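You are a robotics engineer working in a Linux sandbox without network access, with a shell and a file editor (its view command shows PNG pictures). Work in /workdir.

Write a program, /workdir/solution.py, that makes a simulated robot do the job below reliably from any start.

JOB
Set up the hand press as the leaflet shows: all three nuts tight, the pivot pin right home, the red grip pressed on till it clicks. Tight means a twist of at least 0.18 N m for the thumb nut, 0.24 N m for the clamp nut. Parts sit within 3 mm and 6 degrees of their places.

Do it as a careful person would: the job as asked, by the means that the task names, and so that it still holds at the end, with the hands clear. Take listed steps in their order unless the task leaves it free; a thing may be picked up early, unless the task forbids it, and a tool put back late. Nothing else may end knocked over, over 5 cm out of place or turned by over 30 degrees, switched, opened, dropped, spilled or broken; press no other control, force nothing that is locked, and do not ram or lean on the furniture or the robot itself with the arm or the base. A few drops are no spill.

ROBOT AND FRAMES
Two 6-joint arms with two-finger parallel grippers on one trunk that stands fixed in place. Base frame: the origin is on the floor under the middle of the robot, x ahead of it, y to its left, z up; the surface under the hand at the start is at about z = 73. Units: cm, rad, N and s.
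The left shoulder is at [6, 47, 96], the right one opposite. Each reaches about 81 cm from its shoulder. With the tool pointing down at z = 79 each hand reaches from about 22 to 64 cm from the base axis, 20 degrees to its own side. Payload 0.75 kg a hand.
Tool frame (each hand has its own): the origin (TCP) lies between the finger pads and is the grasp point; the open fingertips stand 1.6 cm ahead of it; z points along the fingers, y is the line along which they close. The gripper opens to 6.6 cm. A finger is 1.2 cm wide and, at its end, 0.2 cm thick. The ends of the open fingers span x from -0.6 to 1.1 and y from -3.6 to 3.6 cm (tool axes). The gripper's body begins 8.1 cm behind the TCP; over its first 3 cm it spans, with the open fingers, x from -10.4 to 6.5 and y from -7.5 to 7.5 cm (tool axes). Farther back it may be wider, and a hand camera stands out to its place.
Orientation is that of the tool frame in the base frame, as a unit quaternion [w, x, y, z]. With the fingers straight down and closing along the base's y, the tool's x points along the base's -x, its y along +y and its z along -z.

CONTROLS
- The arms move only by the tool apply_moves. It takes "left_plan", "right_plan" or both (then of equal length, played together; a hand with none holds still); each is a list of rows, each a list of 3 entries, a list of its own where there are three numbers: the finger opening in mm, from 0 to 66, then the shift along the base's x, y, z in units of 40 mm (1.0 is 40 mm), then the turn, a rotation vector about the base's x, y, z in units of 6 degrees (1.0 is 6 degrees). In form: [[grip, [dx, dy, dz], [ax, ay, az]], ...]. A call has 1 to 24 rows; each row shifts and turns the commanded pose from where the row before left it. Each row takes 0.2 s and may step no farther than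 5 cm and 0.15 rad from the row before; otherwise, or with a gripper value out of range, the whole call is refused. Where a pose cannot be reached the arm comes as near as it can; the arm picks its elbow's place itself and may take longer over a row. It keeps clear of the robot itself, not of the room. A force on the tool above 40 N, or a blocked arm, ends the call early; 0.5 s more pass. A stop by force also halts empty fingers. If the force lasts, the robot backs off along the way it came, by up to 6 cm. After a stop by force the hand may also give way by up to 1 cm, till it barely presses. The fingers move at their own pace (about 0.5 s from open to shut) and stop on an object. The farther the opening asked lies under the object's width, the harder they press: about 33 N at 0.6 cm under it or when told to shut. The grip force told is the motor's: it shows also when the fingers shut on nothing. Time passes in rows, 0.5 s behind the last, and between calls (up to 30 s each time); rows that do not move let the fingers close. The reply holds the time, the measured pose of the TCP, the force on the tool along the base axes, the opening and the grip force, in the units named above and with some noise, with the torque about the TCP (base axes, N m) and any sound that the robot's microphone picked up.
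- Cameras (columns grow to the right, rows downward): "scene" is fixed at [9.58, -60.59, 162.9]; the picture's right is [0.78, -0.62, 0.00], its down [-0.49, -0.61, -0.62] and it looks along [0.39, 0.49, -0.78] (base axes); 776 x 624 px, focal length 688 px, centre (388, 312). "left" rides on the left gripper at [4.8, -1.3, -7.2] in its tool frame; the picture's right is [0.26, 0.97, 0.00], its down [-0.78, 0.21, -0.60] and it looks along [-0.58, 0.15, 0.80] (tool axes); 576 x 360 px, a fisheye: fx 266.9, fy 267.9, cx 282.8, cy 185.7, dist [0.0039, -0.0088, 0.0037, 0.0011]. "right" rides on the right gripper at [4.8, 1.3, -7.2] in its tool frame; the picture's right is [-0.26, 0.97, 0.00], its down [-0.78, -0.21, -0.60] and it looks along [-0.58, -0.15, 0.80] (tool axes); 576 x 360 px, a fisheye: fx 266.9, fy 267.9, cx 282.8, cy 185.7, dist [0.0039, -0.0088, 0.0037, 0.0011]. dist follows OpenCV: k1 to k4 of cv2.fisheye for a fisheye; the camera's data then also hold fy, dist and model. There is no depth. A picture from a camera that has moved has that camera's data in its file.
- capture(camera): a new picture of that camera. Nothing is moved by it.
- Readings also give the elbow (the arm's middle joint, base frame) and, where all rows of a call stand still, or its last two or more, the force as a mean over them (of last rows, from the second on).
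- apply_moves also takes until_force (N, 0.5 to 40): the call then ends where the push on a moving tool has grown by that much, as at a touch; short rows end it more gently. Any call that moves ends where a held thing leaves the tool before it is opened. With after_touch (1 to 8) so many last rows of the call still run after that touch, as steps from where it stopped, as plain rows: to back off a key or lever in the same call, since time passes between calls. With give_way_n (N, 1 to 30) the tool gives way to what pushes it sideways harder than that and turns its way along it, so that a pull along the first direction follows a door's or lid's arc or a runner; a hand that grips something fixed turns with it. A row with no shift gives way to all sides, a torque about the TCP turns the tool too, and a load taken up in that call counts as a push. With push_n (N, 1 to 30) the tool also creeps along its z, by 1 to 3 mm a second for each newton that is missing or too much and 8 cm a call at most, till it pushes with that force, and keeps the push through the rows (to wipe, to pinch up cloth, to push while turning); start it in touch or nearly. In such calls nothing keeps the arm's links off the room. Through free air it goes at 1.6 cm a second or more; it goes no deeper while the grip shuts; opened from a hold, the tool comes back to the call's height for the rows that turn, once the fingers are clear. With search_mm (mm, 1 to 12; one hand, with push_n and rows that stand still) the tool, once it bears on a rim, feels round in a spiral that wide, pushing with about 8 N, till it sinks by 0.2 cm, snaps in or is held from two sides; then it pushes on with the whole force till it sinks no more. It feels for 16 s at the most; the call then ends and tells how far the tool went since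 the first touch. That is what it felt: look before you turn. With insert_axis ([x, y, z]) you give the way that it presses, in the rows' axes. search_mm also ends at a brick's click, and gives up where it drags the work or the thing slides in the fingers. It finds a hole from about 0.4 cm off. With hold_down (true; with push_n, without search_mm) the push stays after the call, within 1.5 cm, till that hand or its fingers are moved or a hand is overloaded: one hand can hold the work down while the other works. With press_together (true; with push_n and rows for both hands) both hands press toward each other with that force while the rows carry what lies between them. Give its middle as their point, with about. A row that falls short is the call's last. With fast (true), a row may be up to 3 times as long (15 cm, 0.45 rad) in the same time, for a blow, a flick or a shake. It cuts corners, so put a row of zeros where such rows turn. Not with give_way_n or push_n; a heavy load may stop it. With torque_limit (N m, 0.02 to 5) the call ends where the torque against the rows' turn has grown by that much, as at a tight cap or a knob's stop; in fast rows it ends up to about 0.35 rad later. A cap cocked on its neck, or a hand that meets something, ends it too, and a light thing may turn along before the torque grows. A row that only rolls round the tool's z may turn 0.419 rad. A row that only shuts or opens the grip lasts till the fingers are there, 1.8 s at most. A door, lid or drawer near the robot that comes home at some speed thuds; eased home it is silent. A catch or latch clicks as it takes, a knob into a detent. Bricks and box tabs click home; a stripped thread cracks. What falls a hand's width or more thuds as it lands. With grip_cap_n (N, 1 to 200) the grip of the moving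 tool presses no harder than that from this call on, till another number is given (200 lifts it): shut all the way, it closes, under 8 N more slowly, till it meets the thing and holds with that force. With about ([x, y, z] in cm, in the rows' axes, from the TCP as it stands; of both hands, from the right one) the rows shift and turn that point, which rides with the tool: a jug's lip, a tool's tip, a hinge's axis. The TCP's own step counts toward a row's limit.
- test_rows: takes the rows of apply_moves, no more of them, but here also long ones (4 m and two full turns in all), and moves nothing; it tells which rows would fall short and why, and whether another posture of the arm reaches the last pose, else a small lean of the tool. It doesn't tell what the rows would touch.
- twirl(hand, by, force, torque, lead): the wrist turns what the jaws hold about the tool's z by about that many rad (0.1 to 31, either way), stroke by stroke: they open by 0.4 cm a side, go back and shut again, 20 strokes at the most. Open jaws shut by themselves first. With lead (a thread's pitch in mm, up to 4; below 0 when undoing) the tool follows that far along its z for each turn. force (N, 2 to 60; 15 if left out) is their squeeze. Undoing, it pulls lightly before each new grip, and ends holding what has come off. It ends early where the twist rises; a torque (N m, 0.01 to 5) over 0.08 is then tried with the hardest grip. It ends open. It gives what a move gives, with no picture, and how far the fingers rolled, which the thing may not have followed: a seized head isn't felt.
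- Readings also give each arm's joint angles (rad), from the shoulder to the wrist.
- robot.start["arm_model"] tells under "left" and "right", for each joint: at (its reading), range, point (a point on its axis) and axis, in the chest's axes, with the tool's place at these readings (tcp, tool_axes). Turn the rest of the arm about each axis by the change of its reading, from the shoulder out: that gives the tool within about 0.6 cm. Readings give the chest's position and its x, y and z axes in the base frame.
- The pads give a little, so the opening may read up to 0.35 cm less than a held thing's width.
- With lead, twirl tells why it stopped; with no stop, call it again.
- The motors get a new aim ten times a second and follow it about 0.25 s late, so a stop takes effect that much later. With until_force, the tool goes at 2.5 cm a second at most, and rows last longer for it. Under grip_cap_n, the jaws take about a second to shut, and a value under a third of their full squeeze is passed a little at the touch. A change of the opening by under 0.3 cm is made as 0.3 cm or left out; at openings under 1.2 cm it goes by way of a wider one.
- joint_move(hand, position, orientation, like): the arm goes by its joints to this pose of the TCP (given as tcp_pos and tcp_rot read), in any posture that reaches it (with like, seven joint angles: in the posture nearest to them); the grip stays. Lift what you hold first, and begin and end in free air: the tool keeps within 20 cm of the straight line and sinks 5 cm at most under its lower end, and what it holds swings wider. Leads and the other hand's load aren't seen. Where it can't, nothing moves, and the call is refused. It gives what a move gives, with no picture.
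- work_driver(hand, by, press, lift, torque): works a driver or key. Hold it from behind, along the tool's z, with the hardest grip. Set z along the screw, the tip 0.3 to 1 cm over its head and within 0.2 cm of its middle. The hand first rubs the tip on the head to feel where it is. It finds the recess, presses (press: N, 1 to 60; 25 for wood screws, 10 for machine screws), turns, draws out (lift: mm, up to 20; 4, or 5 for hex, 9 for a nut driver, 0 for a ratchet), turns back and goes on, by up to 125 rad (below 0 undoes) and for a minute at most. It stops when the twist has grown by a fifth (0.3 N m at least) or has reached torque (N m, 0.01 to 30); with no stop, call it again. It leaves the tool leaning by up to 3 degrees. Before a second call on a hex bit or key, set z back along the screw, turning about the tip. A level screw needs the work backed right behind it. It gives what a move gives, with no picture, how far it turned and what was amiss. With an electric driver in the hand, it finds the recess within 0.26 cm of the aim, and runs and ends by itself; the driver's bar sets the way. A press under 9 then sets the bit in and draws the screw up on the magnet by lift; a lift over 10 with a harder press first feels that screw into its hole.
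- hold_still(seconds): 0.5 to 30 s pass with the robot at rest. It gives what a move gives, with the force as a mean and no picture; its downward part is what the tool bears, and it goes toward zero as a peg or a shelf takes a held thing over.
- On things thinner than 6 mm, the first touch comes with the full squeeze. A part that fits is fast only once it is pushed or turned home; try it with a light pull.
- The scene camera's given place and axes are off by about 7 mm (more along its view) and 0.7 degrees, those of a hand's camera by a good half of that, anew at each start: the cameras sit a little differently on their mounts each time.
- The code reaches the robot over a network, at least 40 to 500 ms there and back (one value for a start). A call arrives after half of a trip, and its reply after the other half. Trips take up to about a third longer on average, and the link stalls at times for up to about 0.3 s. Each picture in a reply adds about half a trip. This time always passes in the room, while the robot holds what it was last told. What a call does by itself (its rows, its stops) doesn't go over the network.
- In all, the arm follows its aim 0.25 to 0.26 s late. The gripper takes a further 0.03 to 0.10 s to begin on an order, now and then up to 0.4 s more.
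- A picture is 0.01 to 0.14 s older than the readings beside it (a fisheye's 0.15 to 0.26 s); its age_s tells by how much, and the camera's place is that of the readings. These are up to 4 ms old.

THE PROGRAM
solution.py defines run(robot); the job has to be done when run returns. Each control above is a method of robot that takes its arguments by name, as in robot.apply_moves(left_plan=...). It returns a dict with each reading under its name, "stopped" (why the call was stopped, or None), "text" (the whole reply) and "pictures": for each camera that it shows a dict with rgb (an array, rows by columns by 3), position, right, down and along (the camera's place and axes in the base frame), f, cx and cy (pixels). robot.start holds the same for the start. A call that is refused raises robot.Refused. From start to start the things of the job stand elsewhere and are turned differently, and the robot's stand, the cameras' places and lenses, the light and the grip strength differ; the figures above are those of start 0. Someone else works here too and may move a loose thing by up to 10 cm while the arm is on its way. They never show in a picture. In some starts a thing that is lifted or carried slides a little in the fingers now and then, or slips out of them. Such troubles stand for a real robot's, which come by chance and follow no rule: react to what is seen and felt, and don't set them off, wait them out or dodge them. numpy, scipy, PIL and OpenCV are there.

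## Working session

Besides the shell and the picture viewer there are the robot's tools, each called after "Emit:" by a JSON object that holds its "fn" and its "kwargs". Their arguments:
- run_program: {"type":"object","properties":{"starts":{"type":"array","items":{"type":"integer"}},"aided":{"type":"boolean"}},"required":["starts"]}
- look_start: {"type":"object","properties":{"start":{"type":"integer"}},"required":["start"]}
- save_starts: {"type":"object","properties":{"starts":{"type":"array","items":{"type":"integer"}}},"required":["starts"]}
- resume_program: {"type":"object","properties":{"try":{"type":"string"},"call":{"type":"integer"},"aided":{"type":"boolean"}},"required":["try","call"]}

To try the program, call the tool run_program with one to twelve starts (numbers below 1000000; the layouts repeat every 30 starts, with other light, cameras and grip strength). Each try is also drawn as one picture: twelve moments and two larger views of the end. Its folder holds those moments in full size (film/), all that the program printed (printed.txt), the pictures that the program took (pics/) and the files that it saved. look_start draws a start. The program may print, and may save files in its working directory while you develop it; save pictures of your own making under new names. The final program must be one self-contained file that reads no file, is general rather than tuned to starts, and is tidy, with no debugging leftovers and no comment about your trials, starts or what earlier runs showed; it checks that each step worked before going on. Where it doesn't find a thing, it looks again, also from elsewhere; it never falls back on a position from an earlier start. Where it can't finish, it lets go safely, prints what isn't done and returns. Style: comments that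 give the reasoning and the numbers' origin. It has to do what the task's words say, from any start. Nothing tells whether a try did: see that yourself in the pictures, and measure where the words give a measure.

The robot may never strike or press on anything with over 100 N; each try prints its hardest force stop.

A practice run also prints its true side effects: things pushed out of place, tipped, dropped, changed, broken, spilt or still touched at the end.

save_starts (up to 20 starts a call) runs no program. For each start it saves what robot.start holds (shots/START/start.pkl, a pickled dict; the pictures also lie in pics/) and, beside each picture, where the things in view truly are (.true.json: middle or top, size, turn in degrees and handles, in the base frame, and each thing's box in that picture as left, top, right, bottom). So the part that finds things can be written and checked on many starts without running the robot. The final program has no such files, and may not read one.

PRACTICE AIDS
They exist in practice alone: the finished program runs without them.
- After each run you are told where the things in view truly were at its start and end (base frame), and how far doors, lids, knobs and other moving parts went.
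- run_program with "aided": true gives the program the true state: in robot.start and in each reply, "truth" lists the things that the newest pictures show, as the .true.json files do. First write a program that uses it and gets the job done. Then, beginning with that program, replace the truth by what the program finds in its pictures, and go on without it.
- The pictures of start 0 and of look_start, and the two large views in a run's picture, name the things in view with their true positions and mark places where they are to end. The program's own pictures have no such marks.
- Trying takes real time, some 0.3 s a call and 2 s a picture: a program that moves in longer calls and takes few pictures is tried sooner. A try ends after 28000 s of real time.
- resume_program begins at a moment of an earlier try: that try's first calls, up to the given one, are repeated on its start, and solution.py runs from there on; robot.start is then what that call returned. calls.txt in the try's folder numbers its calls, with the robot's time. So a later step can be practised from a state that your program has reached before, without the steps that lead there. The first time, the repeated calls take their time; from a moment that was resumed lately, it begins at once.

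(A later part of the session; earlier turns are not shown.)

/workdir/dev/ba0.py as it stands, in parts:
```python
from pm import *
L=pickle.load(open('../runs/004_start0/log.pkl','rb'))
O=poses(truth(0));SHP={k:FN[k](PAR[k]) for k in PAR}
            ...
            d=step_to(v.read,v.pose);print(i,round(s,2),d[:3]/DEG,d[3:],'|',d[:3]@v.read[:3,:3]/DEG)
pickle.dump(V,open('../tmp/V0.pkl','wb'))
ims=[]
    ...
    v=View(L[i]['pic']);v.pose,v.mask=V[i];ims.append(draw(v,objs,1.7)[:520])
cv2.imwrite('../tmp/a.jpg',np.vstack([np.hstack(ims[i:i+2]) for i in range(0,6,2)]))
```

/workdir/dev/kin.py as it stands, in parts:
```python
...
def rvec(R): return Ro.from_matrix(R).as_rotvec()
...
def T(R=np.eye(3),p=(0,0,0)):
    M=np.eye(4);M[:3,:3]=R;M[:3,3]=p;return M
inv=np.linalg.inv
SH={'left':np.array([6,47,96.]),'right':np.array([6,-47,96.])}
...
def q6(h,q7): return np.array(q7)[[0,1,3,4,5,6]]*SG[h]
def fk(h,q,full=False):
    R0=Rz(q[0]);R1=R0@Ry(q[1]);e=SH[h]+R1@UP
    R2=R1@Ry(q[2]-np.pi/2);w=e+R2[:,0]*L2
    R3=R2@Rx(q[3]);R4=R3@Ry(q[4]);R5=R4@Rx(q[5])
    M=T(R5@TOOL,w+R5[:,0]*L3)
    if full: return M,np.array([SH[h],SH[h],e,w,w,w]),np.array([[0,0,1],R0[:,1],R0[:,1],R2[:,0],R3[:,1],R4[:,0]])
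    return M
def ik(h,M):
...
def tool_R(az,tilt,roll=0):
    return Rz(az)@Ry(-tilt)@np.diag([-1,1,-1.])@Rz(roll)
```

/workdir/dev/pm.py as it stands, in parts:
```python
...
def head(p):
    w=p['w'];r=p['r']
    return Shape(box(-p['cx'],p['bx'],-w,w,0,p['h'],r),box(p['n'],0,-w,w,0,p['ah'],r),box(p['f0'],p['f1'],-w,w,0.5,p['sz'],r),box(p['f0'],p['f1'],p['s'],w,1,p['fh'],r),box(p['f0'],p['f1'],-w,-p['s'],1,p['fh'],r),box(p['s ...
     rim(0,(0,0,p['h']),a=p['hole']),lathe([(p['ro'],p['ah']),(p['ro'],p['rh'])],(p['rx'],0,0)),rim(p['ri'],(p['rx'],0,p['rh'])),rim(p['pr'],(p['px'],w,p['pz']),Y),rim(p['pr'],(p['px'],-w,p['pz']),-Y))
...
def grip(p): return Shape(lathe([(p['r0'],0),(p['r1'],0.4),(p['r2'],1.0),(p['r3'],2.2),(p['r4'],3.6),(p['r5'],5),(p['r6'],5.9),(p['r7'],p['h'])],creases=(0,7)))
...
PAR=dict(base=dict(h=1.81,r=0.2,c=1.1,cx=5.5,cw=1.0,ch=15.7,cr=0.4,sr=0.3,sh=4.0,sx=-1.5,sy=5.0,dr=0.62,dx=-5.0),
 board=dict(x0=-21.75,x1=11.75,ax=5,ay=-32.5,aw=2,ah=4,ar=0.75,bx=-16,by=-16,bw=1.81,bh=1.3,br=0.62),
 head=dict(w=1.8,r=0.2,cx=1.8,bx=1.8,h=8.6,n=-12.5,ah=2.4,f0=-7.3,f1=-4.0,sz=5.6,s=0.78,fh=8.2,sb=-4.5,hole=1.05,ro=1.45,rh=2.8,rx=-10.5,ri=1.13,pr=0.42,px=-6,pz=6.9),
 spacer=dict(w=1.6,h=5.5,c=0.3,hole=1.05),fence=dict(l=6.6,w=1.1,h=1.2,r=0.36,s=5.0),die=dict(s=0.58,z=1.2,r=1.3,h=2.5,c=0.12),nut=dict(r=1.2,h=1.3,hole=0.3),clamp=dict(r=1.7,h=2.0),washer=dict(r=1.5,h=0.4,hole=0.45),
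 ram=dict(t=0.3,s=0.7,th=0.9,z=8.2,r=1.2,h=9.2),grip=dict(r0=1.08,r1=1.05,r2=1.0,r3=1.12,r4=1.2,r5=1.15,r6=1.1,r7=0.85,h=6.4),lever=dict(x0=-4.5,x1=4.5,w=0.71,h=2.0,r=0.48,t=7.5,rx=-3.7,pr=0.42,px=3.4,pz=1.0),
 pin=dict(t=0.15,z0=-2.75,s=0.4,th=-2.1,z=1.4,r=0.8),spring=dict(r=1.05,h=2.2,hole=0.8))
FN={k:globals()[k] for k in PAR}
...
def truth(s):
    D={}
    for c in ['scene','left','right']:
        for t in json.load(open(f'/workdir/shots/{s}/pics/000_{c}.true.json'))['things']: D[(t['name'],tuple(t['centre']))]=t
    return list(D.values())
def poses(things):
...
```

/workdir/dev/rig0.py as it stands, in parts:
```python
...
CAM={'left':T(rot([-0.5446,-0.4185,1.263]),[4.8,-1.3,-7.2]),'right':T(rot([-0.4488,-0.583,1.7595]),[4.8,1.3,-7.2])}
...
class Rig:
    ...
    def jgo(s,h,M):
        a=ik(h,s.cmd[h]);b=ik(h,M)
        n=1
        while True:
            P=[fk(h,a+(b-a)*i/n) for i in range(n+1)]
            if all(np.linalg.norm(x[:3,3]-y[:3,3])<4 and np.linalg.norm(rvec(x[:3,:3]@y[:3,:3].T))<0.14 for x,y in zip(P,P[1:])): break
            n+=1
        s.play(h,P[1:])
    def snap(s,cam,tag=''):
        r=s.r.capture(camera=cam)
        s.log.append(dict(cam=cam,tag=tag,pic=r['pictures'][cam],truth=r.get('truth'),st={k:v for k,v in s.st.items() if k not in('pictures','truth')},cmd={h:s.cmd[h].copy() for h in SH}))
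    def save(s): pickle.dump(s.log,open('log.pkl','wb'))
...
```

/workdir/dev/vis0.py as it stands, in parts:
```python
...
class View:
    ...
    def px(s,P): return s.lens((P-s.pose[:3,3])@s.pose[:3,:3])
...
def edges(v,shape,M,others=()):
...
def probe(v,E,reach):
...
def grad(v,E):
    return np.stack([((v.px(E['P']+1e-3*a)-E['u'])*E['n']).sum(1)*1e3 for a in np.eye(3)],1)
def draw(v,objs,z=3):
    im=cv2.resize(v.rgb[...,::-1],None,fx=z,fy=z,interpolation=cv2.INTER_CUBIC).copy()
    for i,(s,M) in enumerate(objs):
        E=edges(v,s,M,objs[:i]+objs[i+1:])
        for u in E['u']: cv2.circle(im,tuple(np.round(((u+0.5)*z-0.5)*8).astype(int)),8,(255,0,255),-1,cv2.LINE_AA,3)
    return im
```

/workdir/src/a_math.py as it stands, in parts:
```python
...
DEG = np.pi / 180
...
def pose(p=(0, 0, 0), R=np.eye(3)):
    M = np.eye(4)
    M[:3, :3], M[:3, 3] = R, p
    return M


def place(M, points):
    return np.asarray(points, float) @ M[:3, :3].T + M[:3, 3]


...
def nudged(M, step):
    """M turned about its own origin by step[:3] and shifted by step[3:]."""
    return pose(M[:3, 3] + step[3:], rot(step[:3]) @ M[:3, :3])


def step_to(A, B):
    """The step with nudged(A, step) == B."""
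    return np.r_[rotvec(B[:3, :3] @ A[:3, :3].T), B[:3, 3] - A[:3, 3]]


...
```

View /workdir/tmp/a.jpg

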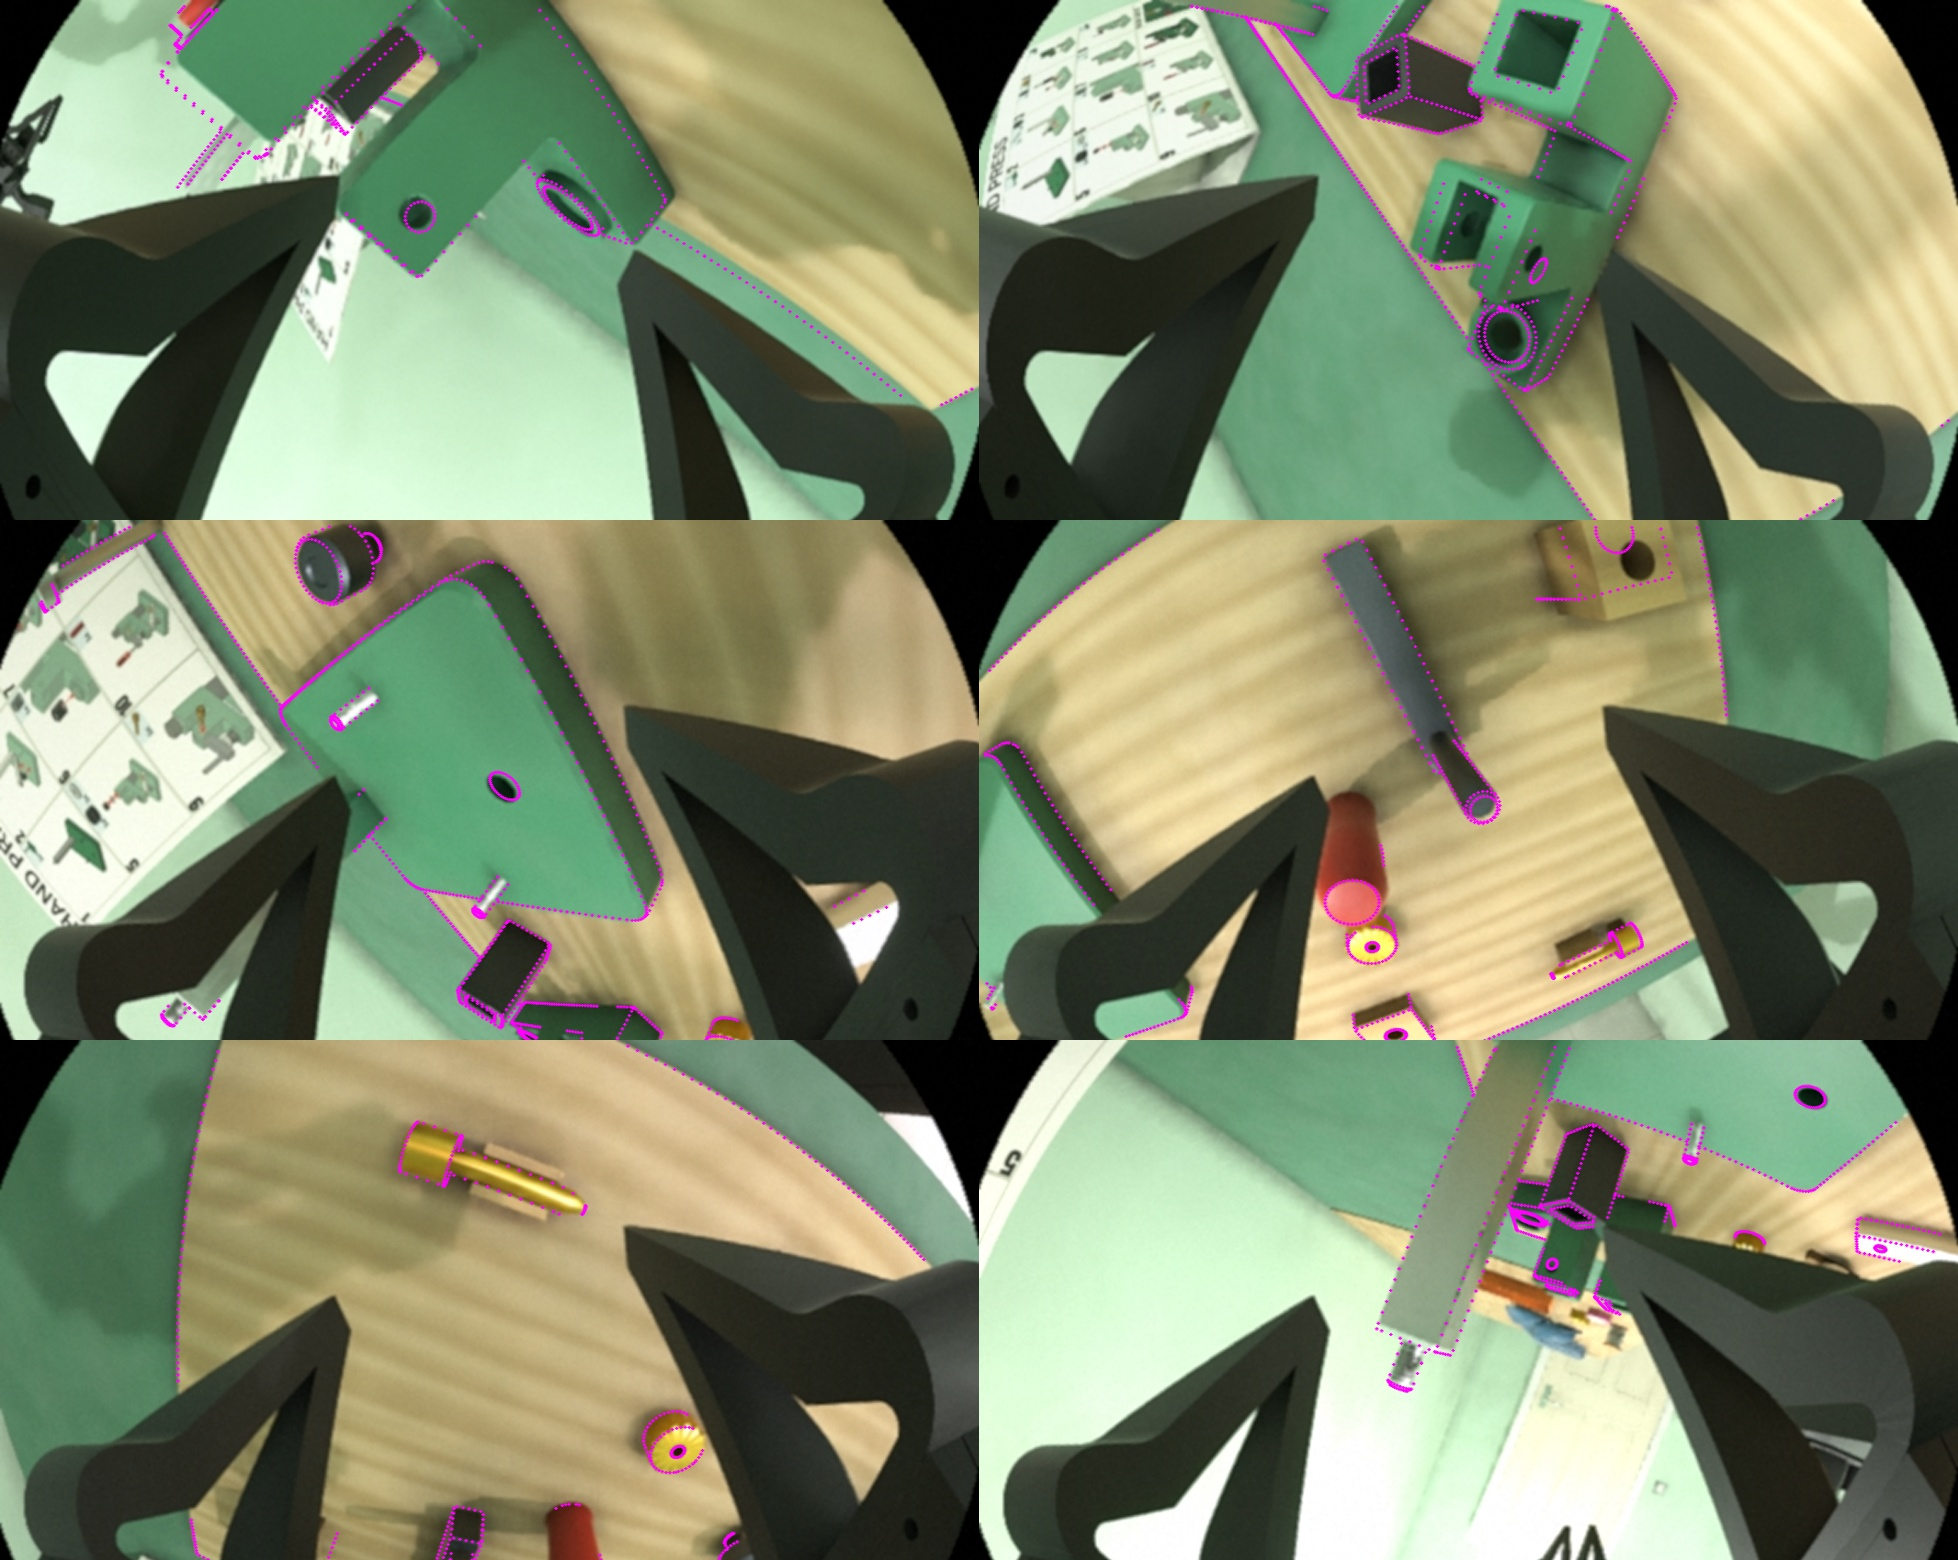

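```bash
cd /workdir/dev && cat > ba1.py <<'E'
from pm import *
def bundle(views,O,PAR,reaches,free=None,intr=True,osig=None):
    free=free or [(k,n) for k in PAR for n in PAR[k]]
    nv,no,np_=len(views),len(O),len(free);N=6*nv+6*no+np_+6
    O0=[M.copy() for k,M in O];V0=[v.pose.copy() for v in views];P0=[PAR[k][n] for k,n in free]
    for reach in reaches:
        SHP={k:FN[k](PAR[k]) for k in PAR};D={k:[] for k in PAR}
        for j,(k,n) in enumerate(free):
            for e in(1e-5,-1e-5,1e-8):
                s=FN[k]({**PAR[k],n:PAR[k][n]+e})
                if len(s.pieces)==len(SHP[k].pieces) and np.abs(s.pieces[:,:3]-SHP[k].pieces[:,:3]).max()<1e-3: D[k].append((6*nv+6*no+j,(s.pieces[:,:3]-SHP[k].pieces[:,:3])/e));break
        objs=[(SHP[k],M) for k,M in O];A=np.zeros((N,N));b=np.zeros(N);rs=[]
        for a,v in enumerate(views):
            for i,(k,M) in enumerate(O):
                E=edges(v,SHP[k],M,objs[:i]+objs[i+1:])
                if len(E['u'])<3: continue
                r,q=probe(v,E,reach);g=grad(v,E);w=E['w']*q/(1+(r/(0.25*reach))**2)*(0.1 if k=='spring' else 1);rs+=list(r[q>0.7])
                J=[-np.cross(E['P']-v.pose[:3,3],g),-g,np.cross(E['P']-M[:3,3],g),g]+[((d[E['i']]@M[:3,:3].T)*g).sum(1)[:,None] for j,d in D[k]]+[(((E['u']-v.c)*E['n']).sum(1)/v.f[0])[:,None],E['n']]
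                o=N-6+3*(v.name=='left')
                I=np.r_[6*a:6*a+6,6*nv+6*i:6*nv+6*i+6,[j for j,d in D[k]],o:o+3].astype(int);J=np.hstack(J)
                A[np.ix_(I,I)]+=J.T@(J*w[:,None]);b[I]+=J.T@(w*r)
        sig=np.concatenate([np.tile([.05]*3+[1]*3,nv)]+[osig[i] if osig else [1e-6]*6 if k in('base','board') else [.02,.02,.02,.05,.05,.05] if k=='pin' else [1e-5,1e-5,.005,.03,.03,1e-3] for i,(k,M) in enumerate(O)]+[[.3]*np_,[3 if intr else 1e-4]*6])
        x0=np.concatenate([step_to(v.pose,p) for v,p in zip(views,V0)]+[step_to(M,p) for (k,M),p in zip(O,O0)]+[[p-PAR[k][n] for p,(k,n) in zip(P0,free)],np.zeros(6)])
        x=np.linalg.solve(A+np.diag(sig**-2.),b+x0/sig**2)
        for a,v in enumerate(views):
            v.pose=nudged(v.pose,x[6*a:6*a+6]);o=N-6+3*(v.name=='left');v.f=v.f+x[o];v.c=v.c+x[o+1:o+3];v.info=A[6*a:6*a+6,6*a:6*a+6]
        for i in range(no): O[i][1]=nudged(O[i][1],x[6*nv+6*i:6*nv+6*i+6])
        for j,(k,n) in enumerate(free): PAR[k][n]+=x[6*nv+6*no+j]
    print('median res',np.median(np.abs(rs)))
    return [(FN[k](PAR[k]),M) for k,M in O]
if __name__=='__main__':
    L=pickle.load(open('../runs/004_start0/log.pkl','rb'));V=pickle.load(open('../tmp/V0.pkl','rb'))
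    views=[]
    for i in V:
        v=View(L[i]['pic']);v.pose,v.mask=V[i];v.name=L[i]['cam'];v.i=i;views.append(v)
    O=poses(truth(0));PAR['board'].update(ax=4,ay=-33);PAR['base']['dr']=.5
    for k in PAR:
        for n in PAR[k]: PAR[k][n]+=np.random.uniform(-1e-3,1e-3)
    objs=bundle(views,O,PAR,[12,12,10,10,8,8,6,6,5,4,4,3,3,3,2,2,2,2,2])
    for k in PAR: print(k,{n:round(float(x),3) for n,x in PAR[k].items()})
    print(views[0].f,views[0].c,views[-1].f,views[-1].c)
    pickle.dump((PAR,O,{v.i:(v.pose,v.info,v.read) for v in views}),open('../tmp/V1.pkl','wb'))
    ims=[draw(v,objs,1.7)[:520] for v in views if v.i in [7,8,11,36]]
    cv2.imwrite('../tmp/a.jpg',np.vstack([np.hstack(ims[i:i+2]) for i in range(0,4,2)]))
E
export OMP_NUM_THREADS=1; time python3 ba1.py
```

```text
median res 0.2660375088453293
base {'h': 1.817, 'r': 0.002, 'c': 1.263, 'cx': 5.503, 'cw': 0.988, 'ch': 15.57, 'cr': 0.363, 'sr': 0.13, 'sh': 4.025, 'sx': -1.554, 'sy': 4.935, 'dr': 0.619, 'dx': -5.008}
board {'x0': -21.737, 'x1': 11.721, 'ax': 4.005, 'ay': -33.023, 'aw': 1.801, 'ah': 3.999, 'ar': 0.732, 'bx': -15.991, 'by': -16.003, 'bw': 1.803, 'bh': 1.202, 'br': 0.624}
head {'w': 1.794, 'r': 0.057, 'cx': 1.798, 'bx': 1.744, 'h': 8.331, 'n': -12.435, 'ah': 2.755, 'f0': -7.162, 'f1': -4.379, 'sz': 6.47, 's': 0.74, 'fh': 8.543, 'sb': -4.421, 'hole': 1.06, 'ro': 1.367, 'rh': 3.223, 'rx': -10.335, 'ri': 1.364, 'pr': 0.426, 'px': -5.802, 'pz': 7.198}
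spacer {'w': 1.592, 'h': 5.45, 'c': 0.301, 'hole': 1.068}
fence {'l': 6.598, 'w': 1.1, 'h': 1.165, 'r': 0.352, 's': 5.016}
die {'s': 0.555, 'z': 1.079, 'r': 1.292, 'h': 2.276, 'c': -0.002}
nut {'r': 1.256, 'h': 1.266, 'hole': 0.306}
clamp {'r': 1.656, 'h': 2.021}
washer {'r': 1.506, 'h': 0.408, 'hole': 0.418}
ram {'t': 0.364, 's': 0.679, 'th': 0.961, 'z': 7.978, 'r': 1.186, 'h': 9.082}
grip {'r0': 1.183, 'r1': 1.103, 'r2': 0.95, 'r3': 1.157, 'r4': 1.17, 'r5': 1.185, 'r6': 1.13, 'r7': 0.903, 'h': 6.285}
lever {'x0': -4.439, 'x1': 4.522, 'w': 0.672, 'h': 1.952, 'r': 0.474, 't': 7.463, 'rx': -3.388, 'pr': 0.978, 'px': 3.757, 'pz': 0.997}
pin {'t': 0.196, 'z0': -2.653, 's': 0.254, 'th': -2.212, 'z': 1.431, 'r': 0.78}
spring {'r': 1.045, 'h': 2.212, 'hole': 0.918}
[266.46 267.46] [282.39 184.81] [266.6 267.6] [282.71 184.92]
real	1m13.002s
user	1m12.701s
sys	0m0.256s
```

View /workdir/tmp/a.jpg

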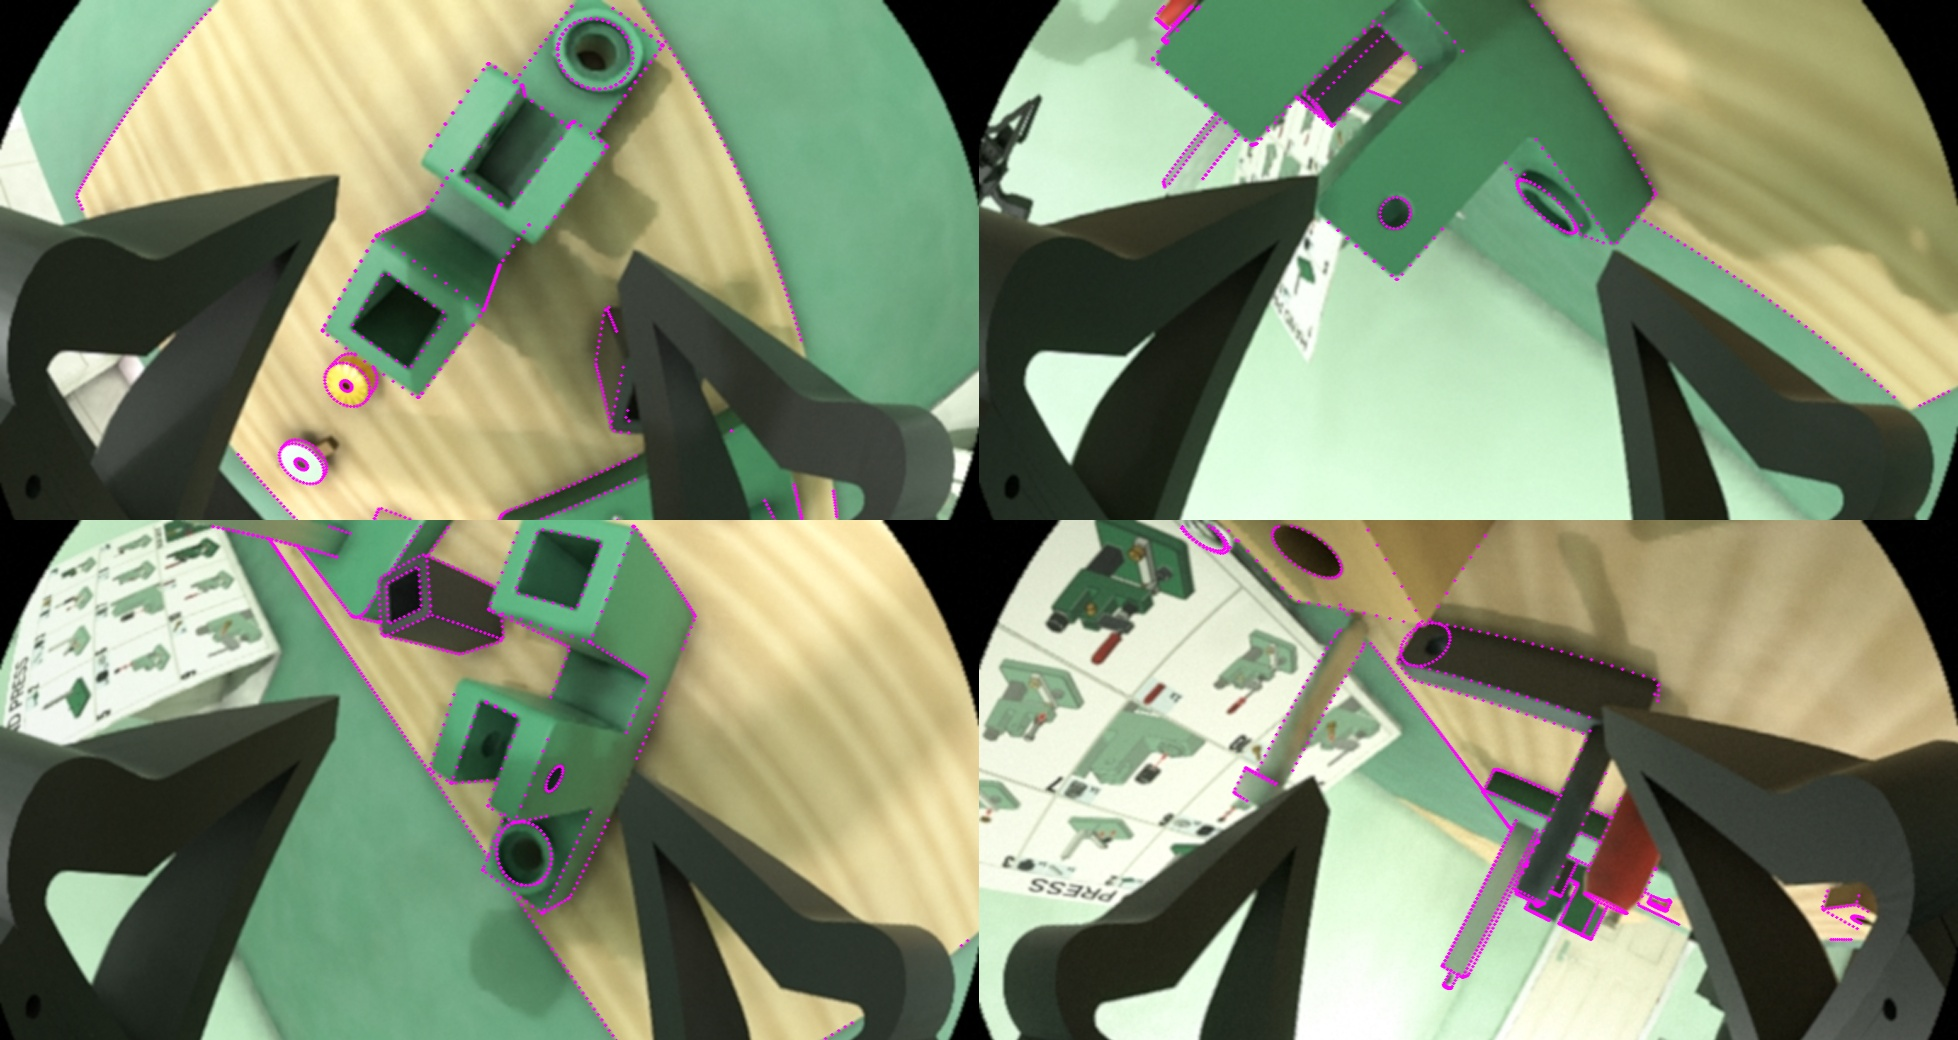

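```bash
cd /workdir/dev && cat > ba2.py <<'E'
from ba1 import *
L=pickle.load(open('../runs/004_start0/log.pkl','rb'));V=pickle.load(open('../tmp/V0.pkl','rb'));PAR,O,V1=pickle.load(open('../tmp/V1.pkl','rb'))
views=[]
for i in V:
    v=View(L[i]['pic']);v.pose,v.mask=V1[i][0],V[i][1];v.name=L[i]['cam'];v.i=i;v.c=v.c-[.3,.8];views.append(v)
PAR['base'].update(r=.151,sr=.3,sx=-1.5,sy=5,cr=.4,c=1.2);PAR['head'].update(r=.151,bx=1.8,h=8.4,n=-12.5,ah=2.8,f0=-7.2,f1=-4.0,sb=-4.5,sz=6.2,fh=8.6,ro=1.5,ri=1.15,rx=-10.5,rh=3.2)
PAR['die'].update(s=.58,z=1.1,h=2.45,c=.15);PAR['ram'].update(h=9.2,z=8.0,s=.7);PAR['lever'].update(pr=.42,px=3.4,x0=-4.5,rx=-3.5);PAR['pin'].update(s=.4,th=-2.1);PAR['grip'].update(h=6.4,r2=1.05)
objs=bundle(views,O,PAR,[3,3,3,3,2.5,2.5,2,2,2,2,2,2,2,1.5,1.5,1.5])
for k in PAR: print(k,{n:round(float(x),3) for n,x in PAR[k].items()})
print(views[0].f,views[0].c,views[-1].f,views[-1].c)
pickle.dump((PAR,O,{v.i:(v.pose,v.info,v.read) for v in views}),open('../tmp/V2.pkl','wb'))
ims=[]
for i,k,c,s in [(7,'head',[-10,0,3],70),(8,'head',[-10,0,3],90),(10,'head',[-7,0,7],110),(36,'lever',[3,0,1],70),(36,'lever',[-3.5,0,2],70),(27,'die',[0,0,1],70),(45,'die',[0,0,1],40),(34,'ram',[0,0,8.5],70),(34,'ram',[0,0,.5],60),(48,'base',[5.5,0,16],70),(52,'base',[-1.5,-5,3],60),(38,'pin',[0,0,0],120),(45,'grip',[0,0,3],120),(33,'spring',[0,0,1],70),(6,'spacer',[0,0,5],90)]:
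    v=[v for v in views if v.i==i][0];M=[M for kk,M in O if kk==k][0];z=380/s
    ims.append(cv2.getRectSubPix(draw(v,objs,z),(380,380),tuple(v.px(place(M,c))*z)))
cv2.imwrite('../tmp/a.jpg',np.vstack([np.hstack(ims[i:i+5]) for i in range(0,15,5)]))
E
cat > err.py <<'E'
from vis0 import *
import kin
from rig0 import CAM
L=pickle.load(open('../runs/004_start0/log.pkl','rb'));PAR,O,V=pickle.load(open('../tmp/V2.pkl','rb'))
for h in['left','right']:
    D=[]
    for i in V:
        if L[i]['cam']!=h: continue
        C,info,read=V[i];q=kin.q6(h,L[i]['st'][h+'_joint angles']);M,pts,ax=kin.fk(h,q,True)
        J=np.vstack([ax.T,np.cross(ax,(read[:3,3]+C[:3,3])/2-pts).T])
        Jm=np.kron(np.eye(2),M[:3,:3])
        com=M[:3,3]-M[:3,2]*12
        tq=[sum(m*np.cross(c-pts[j],-Z)@ax[j] for m,c,l in[(1,com,5),(1,(pts[2]+pts[3])/2,2),(.8,(pts[1]+pts[2])/2,1)] if j<=l)/10 for j in range(6)]
        D.append((i,step_to(read,C),info,J,Jm,np.array(tq),q,q-kin.ik(h,L[i]['cmd'][h]),M))
    for name,F in [('off',lambda d:np.hstack([d[3],d[4]])),('off+grav',lambda d:np.hstack([d[3],d[4],(d[3]*d[5])[:,1:5]])),('base',lambda d:np.hstack([d[3],d[4],np.vstack([np.eye(3),np.cross(np.eye(3),d[8][:3,3]-kin.SH[h]).T])[:,:2],np.eye(6)[:,3:]]))]:
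        W=[inv(inv(d[2]+1e-3*np.eye(6))+np.diag([.003**2]*3+[.06**2]*3)) for d in D]
        n=F(D[0]).shape[1];pr=np.diag(np.array([.05]*6+[.007]*3+[.4]*3+[1]*(n-12))**-2)
        x=np.linalg.solve(sum(F(d).T@w@F(d) for d,w in zip(D,W))+pr,sum(F(d).T@w@d[1] for d,w in zip(D,W)))
        R=np.array([d[1]-F(d)@x for d in D])
        print(h,name,x[:6]/DEG,x[6:9]/DEG,x[9:12],x[12:]/DEG,'rms',R.std(0)[:3]/DEG,R.std(0)[3:])
        if name=='off+grav':
            for d,r in zip(D,R): print('  ',d[0],r[:3]/DEG,r[3:],'joint',np.linalg.solve(d[3].T@d[3]+1e-2*np.eye(6),d[3].T@r)/DEG,'sd',np.sqrt(np.diag(inv(d[2])))[3:].max().round(3))
E
export OMP_NUM_THREADS=1; python3 ba2.py; python3 err.py
```

```text
median res 0.22584962844848633
base {'h': 1.781, 'r': -0.001, 'c': 1.247, 'cx': 5.503, 'cw': 0.988, 'ch': 15.547, 'cr': 0.364, 'sr': 0.275, 'sh': 3.977, 'sx': -1.4, 'sy': 5.001, 'dr': 0.622, 'dx': -5.008}
board {'x0': -21.733, 'x1': 11.714, 'ax': 3.998, 'ay': -33.019, 'aw': 1.8, 'ah': 4.0, 'ar': 0.731, 'bx': -15.99, 'by': -15.997, 'bw': 1.803, 'bh': 1.199, 'br': 0.624}
head {'w': 1.793, 'r': 0.048, 'cx': 1.795, 'bx': 1.744, 'h': 8.332, 'n': -12.426, 'ah': 2.741, 'f0': -7.167, 'f1': -4.032, 'sz': 6.186, 's': 0.745, 'fh': 8.537, 'sb': -4.421, 'hole': 1.061, 'ro': 1.585, 'rh': 3.301, 'rx': -10.52, 'ri': 1.158, 'pr': 0.427, 'px': -5.809, 'pz': 7.191}
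spacer {'w': 1.595, 'h': 5.446, 'c': 0.323, 'hole': 1.077}
fence {'l': 6.606, 'w': 1.1, 'h': 1.167, 'r': 0.354, 's': 5.019}
die {'s': 0.554, 'z': 1.063, 'r': 1.279, 'h': 2.485, 'c': 0.174}
nut {'r': 1.259, 'h': 1.262, 'hole': 0.305}
clamp {'r': 1.659, 'h': 2.027}
washer {'r': 1.507, 'h': 0.411, 'hole': 0.418}
ram {'t': 0.397, 's': 0.679, 'th': 0.983, 'z': 7.975, 'r': 1.185, 'h': 9.073}
grip {'r0': 1.185, 'r1': 1.102, 'r2': 0.994, 'r3': 1.156, 'r4': 1.169, 'r5': 1.182, 'r6': 1.131, 'r7': 0.902, 'h': 6.28}
lever {'x0': -4.44, 'x1': 4.518, 'w': 0.672, 'h': 1.949, 'r': 0.474, 't': 7.459, 'rx': -3.389, 'pr': 0.436, 'px': 3.229, 'pz': 0.986}
pin {'t': 0.175, 'z0': -2.659, 's': 0.418, 'th': -2.111, 'z': 1.429, 'r': 0.779}
spring {'r': 1.058, 'h': 2.179, 'hole': 0.896}
[266.58 267.58] [282.63 185.05] [266.51 267.51] [282.95 184.74]
left off [ 1.6   0.12 -0.66 -3.5   1.87  1.5 ] [ 0.17 -0.26  0.02] [-0.39  0.1   0.24] [] rms [0.11 0.26 0.1 ] [0.05 0.13 0.08]
left off+grav [ 1.59 -0.33  0.2  -3.53  2.05  1.46] [ 0.2  -0.23  0.07] [-0.4   0.11  0.24] [ 0.05 -0.26 -0.3   0.23] rms [0.11 0.21 0.11] [0.06 0.11 0.09]
   1 [-0.16  0.32 -0.09] [0.09 0.18 0.08] joint [ 0.29 -0.27  0.32 -0.64 -0.06  0.77] sd 0.061
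   2 [-0.17  0.21 -0.16] [0.12 0.19 0.07] joint [ 0.39 -0.27  0.4   1.08 -0.15 -0.84] sd 0.022
   3 [ 0.04  0.03 -0.1 ] [-0.01  0.09  0.1 ] joint [ 0.01 -0.33  0.48  0.01 -0.14  0.03] sd 0.024
   4 [-0.12  0.33 -0.34] [ 0.04 -0.03 -0.06] joint [ 0.11  0.16 -0.26 -0.69  0.17  0.79] sd 0.014
   5 [-0.34  0.07 -0.3 ] [ 0.03  0.09 -0.15] joint [ 0.14 -0.07  0.43  0.72 -0.45 -0.86] sd 0.029
   6 [-0.02 -0.02 -0.19] [ 0.02 -0.13 -0.03] joint [-0.05  0.44 -0.82 -0.    0.16  0.32] sd 0.024
   7 [-0.09  0.11 -0.25] [ 0.16 -0.11  0.08] joint [ 0.04  1.06 -2.31 -0.02  0.96  0.75] sd 0.014
   8 [-0.15  0.33 -0.29] [ 0.13 -0.08  0.04] joint [ 0.03  0.18 -0.55  0.86  0.1  -1.  ] sd 0.02
   9 [-0.12 -0.3  -0.15] [-0.01 -0.06 -0.08] joint [-0.1   0.06  0.07  0.26 -0.18 -0.34] sd 0.031
   10 [-0.09  0.4  -0.44] [ 0.19 -0.09 -0.15] joint [-0.02  0.75 -1.26  0.3   0.69 -0.7 ] sd 0.028
   11 [ 0.1   0.5  -0.16] [ 0.11 -0.01 -0.01] joint [ 0.05  0.34 -0.6   0.44  0.63 -0.61] sd 0.018
   12 [ 0.02  0.33 -0.04] [ 0.06 -0.1  -0.05] joint [-0.01  0.38 -0.58 -0.22  0.46  0.12] sd 0.022
   13 [ 0.03  0.06 -0.1 ] [0.06 0.13 0.12] joint [ 0.12 -0.23  0.21 -0.01  0.07  0.23] sd 0.016
   14 [-0.24  0.01 -0.17] [0.07 0.09 0.13] joint [ 0.12 -0.38  0.49  0.2  -0.38 -0.17] sd 0.026
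left base [ 1.09 -0.06 -0.22 -3.5   1.95  1.1 ] [ 0.08 -0.26  0.06] [-0.37  0.06  0.12] [-0.17 -0.01 32.16 13.19 -8.9 ] rms [0.06 0.1  0.06] [0.02 0.02 0.04]
right off [ 0.99 -0.08  0.24 -1.86 -0.88 -1.2 ] [0.12 0.18 0.02] [-0.17  0.02 -0.11] [] rms [0.09 0.14 0.07] [0.07 0.08 0.04]
right off+grav [ 0.99 -0.03  0.11 -1.87 -0.94 -1.18] [ 0.14  0.16 -0.  ] [-0.16  0.02 -0.1 ] [-0.01  0.05  0.24 -0.11] rms [0.1  0.14 0.06] [0.07 0.07 0.04]
   26 [ 0.02 -0.25 -0.11] [-0.07  0.07 -0.02] joint [ 0.17 -0.07  0.22 -0.18 -0.4   0.36] sd 0.013
   27 [-0.04 -0.12 -0.03] [0.04 0.16 0.03] joint [ 0.24  0.07 -0.24  0.2  -0.23 -0.03] sd 0.015
   28 [-0.11 -0.21 -0.18] [-0.03  0.1  -0.04] joint [ 0.22  0.09 -0.08 -0.98  0.2   1.18] sd 0.013
   29 [-0.25 -0.4  -0.3 ] [-0.17 -0.03  0.08] joint [ 0.05 -0.38  0.68  0.78 -0.63 -0.86] sd 0.017
   30 [-0.06 -0.51 -0.16] [-0.12 -0.1  -0.05] joint [-0.16 -0.16  0.53  0.82 -0.04 -1.18] sd 0.014
   31 [-0.23 -0.36 -0.25] [-0.21 -0.04  0.08] joint [-0.01 -0.56  0.97  0.21 -0.76 -0.41] sd 0.015
   32 [-0.24 -0.22 -0.24] [-0.15 -0.13 -0.01] joint [ 0.02 -0.34  0.78 -0.39 -0.25  0.58] sd 0.024
   33 [-0.02 -0.46 -0.14] [-0.07 -0.11 -0.03] joint [-0.17 -0.12  0.4   0.49  0.01 -0.87] sd 0.014
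   34 [-0.16 -0.22 -0.21] [-0.03 -0.09 -0.02] joint [-0.   -0.03  0.21 -0.25  0.21  0.39] sd 0.045
   35 [-0.24 -0.13 -0.12] [-0.1 -0.  -0. ] joint [ 0.11 -0.11  0.27 -0.27 -0.09  0.38] sd 0.015
   36 [-0.2  -0.25 -0.09] [-0.02 -0.05  0.04] joint [-0.02 -0.12  0.16  0.31 -0.12 -0.48] sd 0.014
   37 [-0.13 -0.16 -0.15] [-0.05  0.04 -0.08] joint [ 0.17  0.21 -0.1   0.17  0.32  0.09] sd 0.019
   38 [-0.02  0.09 -0.1 ] [-0.1   0.05 -0.01] joint [ 0.11 -0.05  0.15  0.07  0.01  0.17] sd 0.021
   39 [ 0.01 -0.09 -0.08] [-0.17  0.03 -0.05] joint [-0.05 -0.12  0.47  0.11 -0.3  -0.32] sd 0.027
   40 [-0.05  0.05 -0.09] [-0.13  0.11 -0.01] joint [ 0.46  0.05 -0.13  0.65  0.02 -0.18] sd 0.031
   41 [-0.17 -0.11 -0.18] [-0.06  0.11 -0.03] joint [ 0.27  0.1  -0.07 -0.39  0.05  0.73] sd 0.021
   42 [-0.13 -0.05 -0.11] [-0.06  0.06 -0.06] joint [ 0.15  0.16 -0.14  0.07  0.22  0.13] sd 0.015
   43 [-0.07 -0.12 -0.12] [-0.03  0.08 -0.05] joint [ 0.2   0.15 -0.11  0.12  0.26  0.13] sd 0.019
   44 [ 0.14 -0.23 -0.09] [-0.13 -0.02 -0.01] joint [ 0.01 -0.29  0.56  0.13 -0.51 -0.05] sd 0.016
   45 [-0.15 -0.27 -0.1 ] [-0.08 -0.05 -0.02] joint [-0.08 -0.1   0.3   0.13 -0.14 -0.5 ] sd 0.015
   46 [-0.11 -0.21 -0.12] [-0.05  0.07 -0.08] joint [ 0.31  0.23 -0.04  0.33  0.43  0.02] sd 0.017
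   47 [-0.   -0.27 -0.16] [-0.01  0.05 -0.03] joint [ 0.11 -0.03  0.15 -0.31 -0.39  0.3 ] sd 0.022
   48 [ 0.11 -0.26 -0.12] [0.03 0.01 0.03] joint [ 0.02 -0.04  0.08  0.54 -0.12 -0.56] sd 0.03
   49 [-0.07 -0.2  -0.23] [ 0.05  0.01 -0.01] joint [ 0.    0.17 -0.26 -0.11  0.29  0.06] sd 0.031
   50 [-0.08 -0.13 -0.13] [-0.04  0.04 -0.04] joint [ 0.1   0.05  0.02 -0.15 -0.06  0.3 ] sd 0.017
   51 [ 0.07 -0.36 -0.07] [ 0.05  0.12 -0.07] joint [ 0.13  0.2  -0.15  1.28  0.13 -1.26] sd 0.023
   52 [ 0.04 -0.14 -0.04] [-0.04  0.06 -0.03] joint [ 0.08 -0.07  0.2   0.08 -0.28 -0.09] sd 0.019
   53 [-0.18 -0.01 -0.12] [ 0.01  0.06 -0.03] joint [ 0.05  0.3  -0.48 -0.11  0.33  0.13] sd 0.017
   54 [-0.14  0.02 -0.18] [0.04 0.12 0.02] joint [ 0.04  0.22 -0.46  0.25  0.38 -0.21] sd 0.017
   55 [-0.06 -0.1  -0.1 ] [ 0.02  0.05 -0.07] joint [ 0.03  0.23 -0.29 -0.07  0.17  0.08] sd 0.019
right base [ 0.64 -0.01 -0.1  -1.87 -0.79 -1.4 ] [-0.    0.19 -0.02] [-0.16 -0.03 -0.04] [ -0.1    0.04 -19.66  12.29   0.61] rms [0.05 0.07 0.04] [0.02 0.02 0.02]
```

View /workdir/tmp/a.jpg

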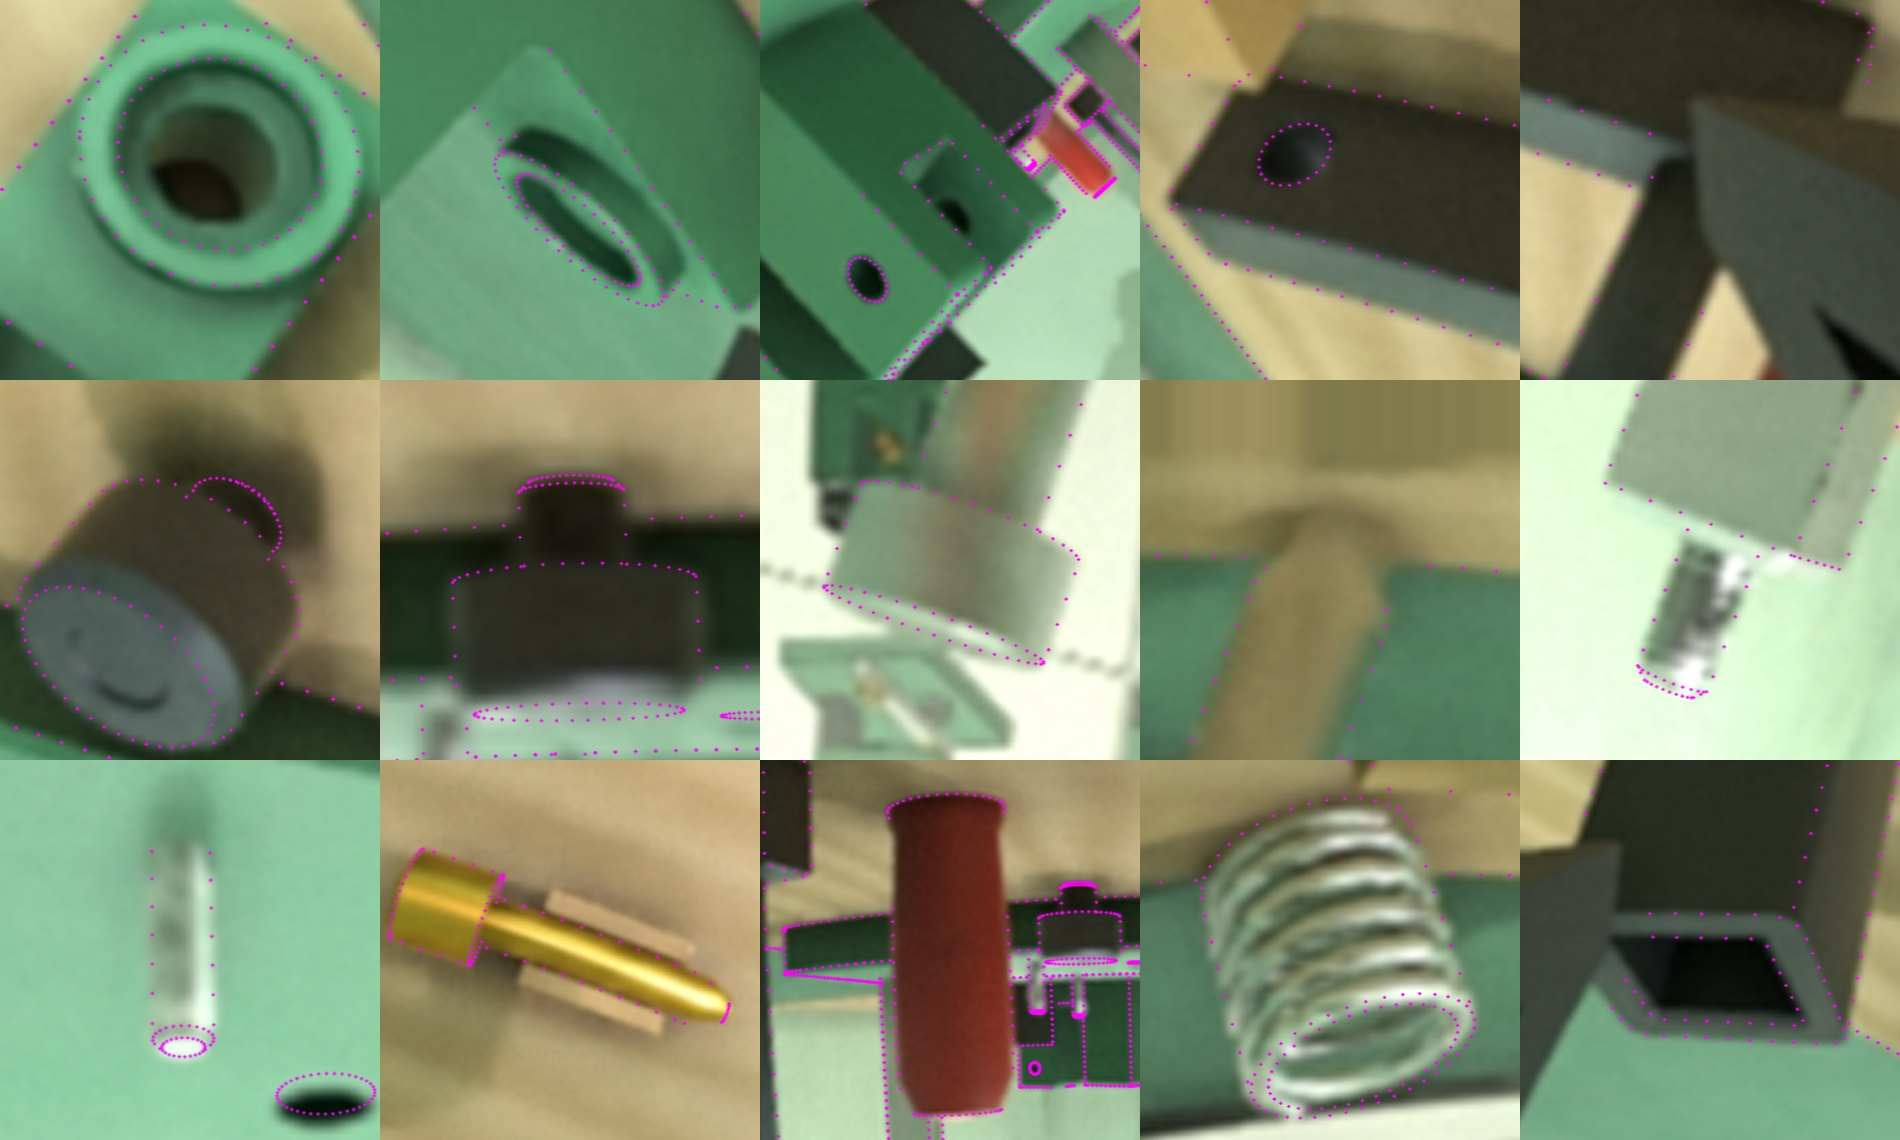

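```bash
cd /workdir
cat > solution.py <<'E'
import sys;sys.path.insert(0,'/workdir/dev')
from rig0 import *
def run(robot):
    g=Rig(robot);t0=time.time();print('begin',time.strftime('%X'))
    A={'left':T(tool_R(-0.75,0.6),[42,12,95]),'right':T(tool_R(0.75,0.6),[42,-12,95])}
    for h in SH: g.jgo(h,A[h])
    Q={h:ik(h,A[h]) for h in SH};R=[]
    def both(offs):
        pl={}
        for h in SH:
            rows=[]
            for o in offs:
                M=fk(h,Q[h]+np.radians(o)*np.array([.6,.6,-1,1,1,-1]));c=g.cmd[h]
                rows.append([g.grip[h],list((M[:3,3]-c[:3,3])/4),list(np.degrees(rvec(M[:3,:3]@c[:3,:3].T))/6)]);g.cmd[h]=M
            pl[h+'_plan']=rows
        g.st=robot.apply_moves(**pl)
        R.append((o,g.st['time_s'],{h:(np.degrees(ik(h,g.read(h))-ik(h,g.cmd[h])),np.degrees(g.q(h)-ik(h,g.cmd[h])),np.degrees(ik(h,g.read(h))-Q[h]),g.st[h+'_wrist_force'],g.st[h+'_ft_torque']) for h in SH}))
    for o in [0,0,1,2,3,4,5,5,5]+list(np.arange(4.5,-5.1,-.5))+list(np.arange(-4.5,3.1,.5)): both([o])
    robot.hold_still(seconds=5);both([3])
    both([a*(-1)**i for i,a in enumerate(np.linspace(2,0,24))])
    both([0])
    print('t',time.time()-t0,g.st['time_s'])
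    pickle.dump(R,open('R.pkl','wb'))
    for w in [66,44,22,0]:
        g.grip={h:w for h in SH};both([0,0,0,0]);print(g.st['left_gripper_width'],g.st['right_gripper_width'],g.st['right_grasp_force'])
        for h in SH: g.snap(h,str(w))
    g.save();print('end',time.strftime('%X'))
E
```

```text
(no output)
```

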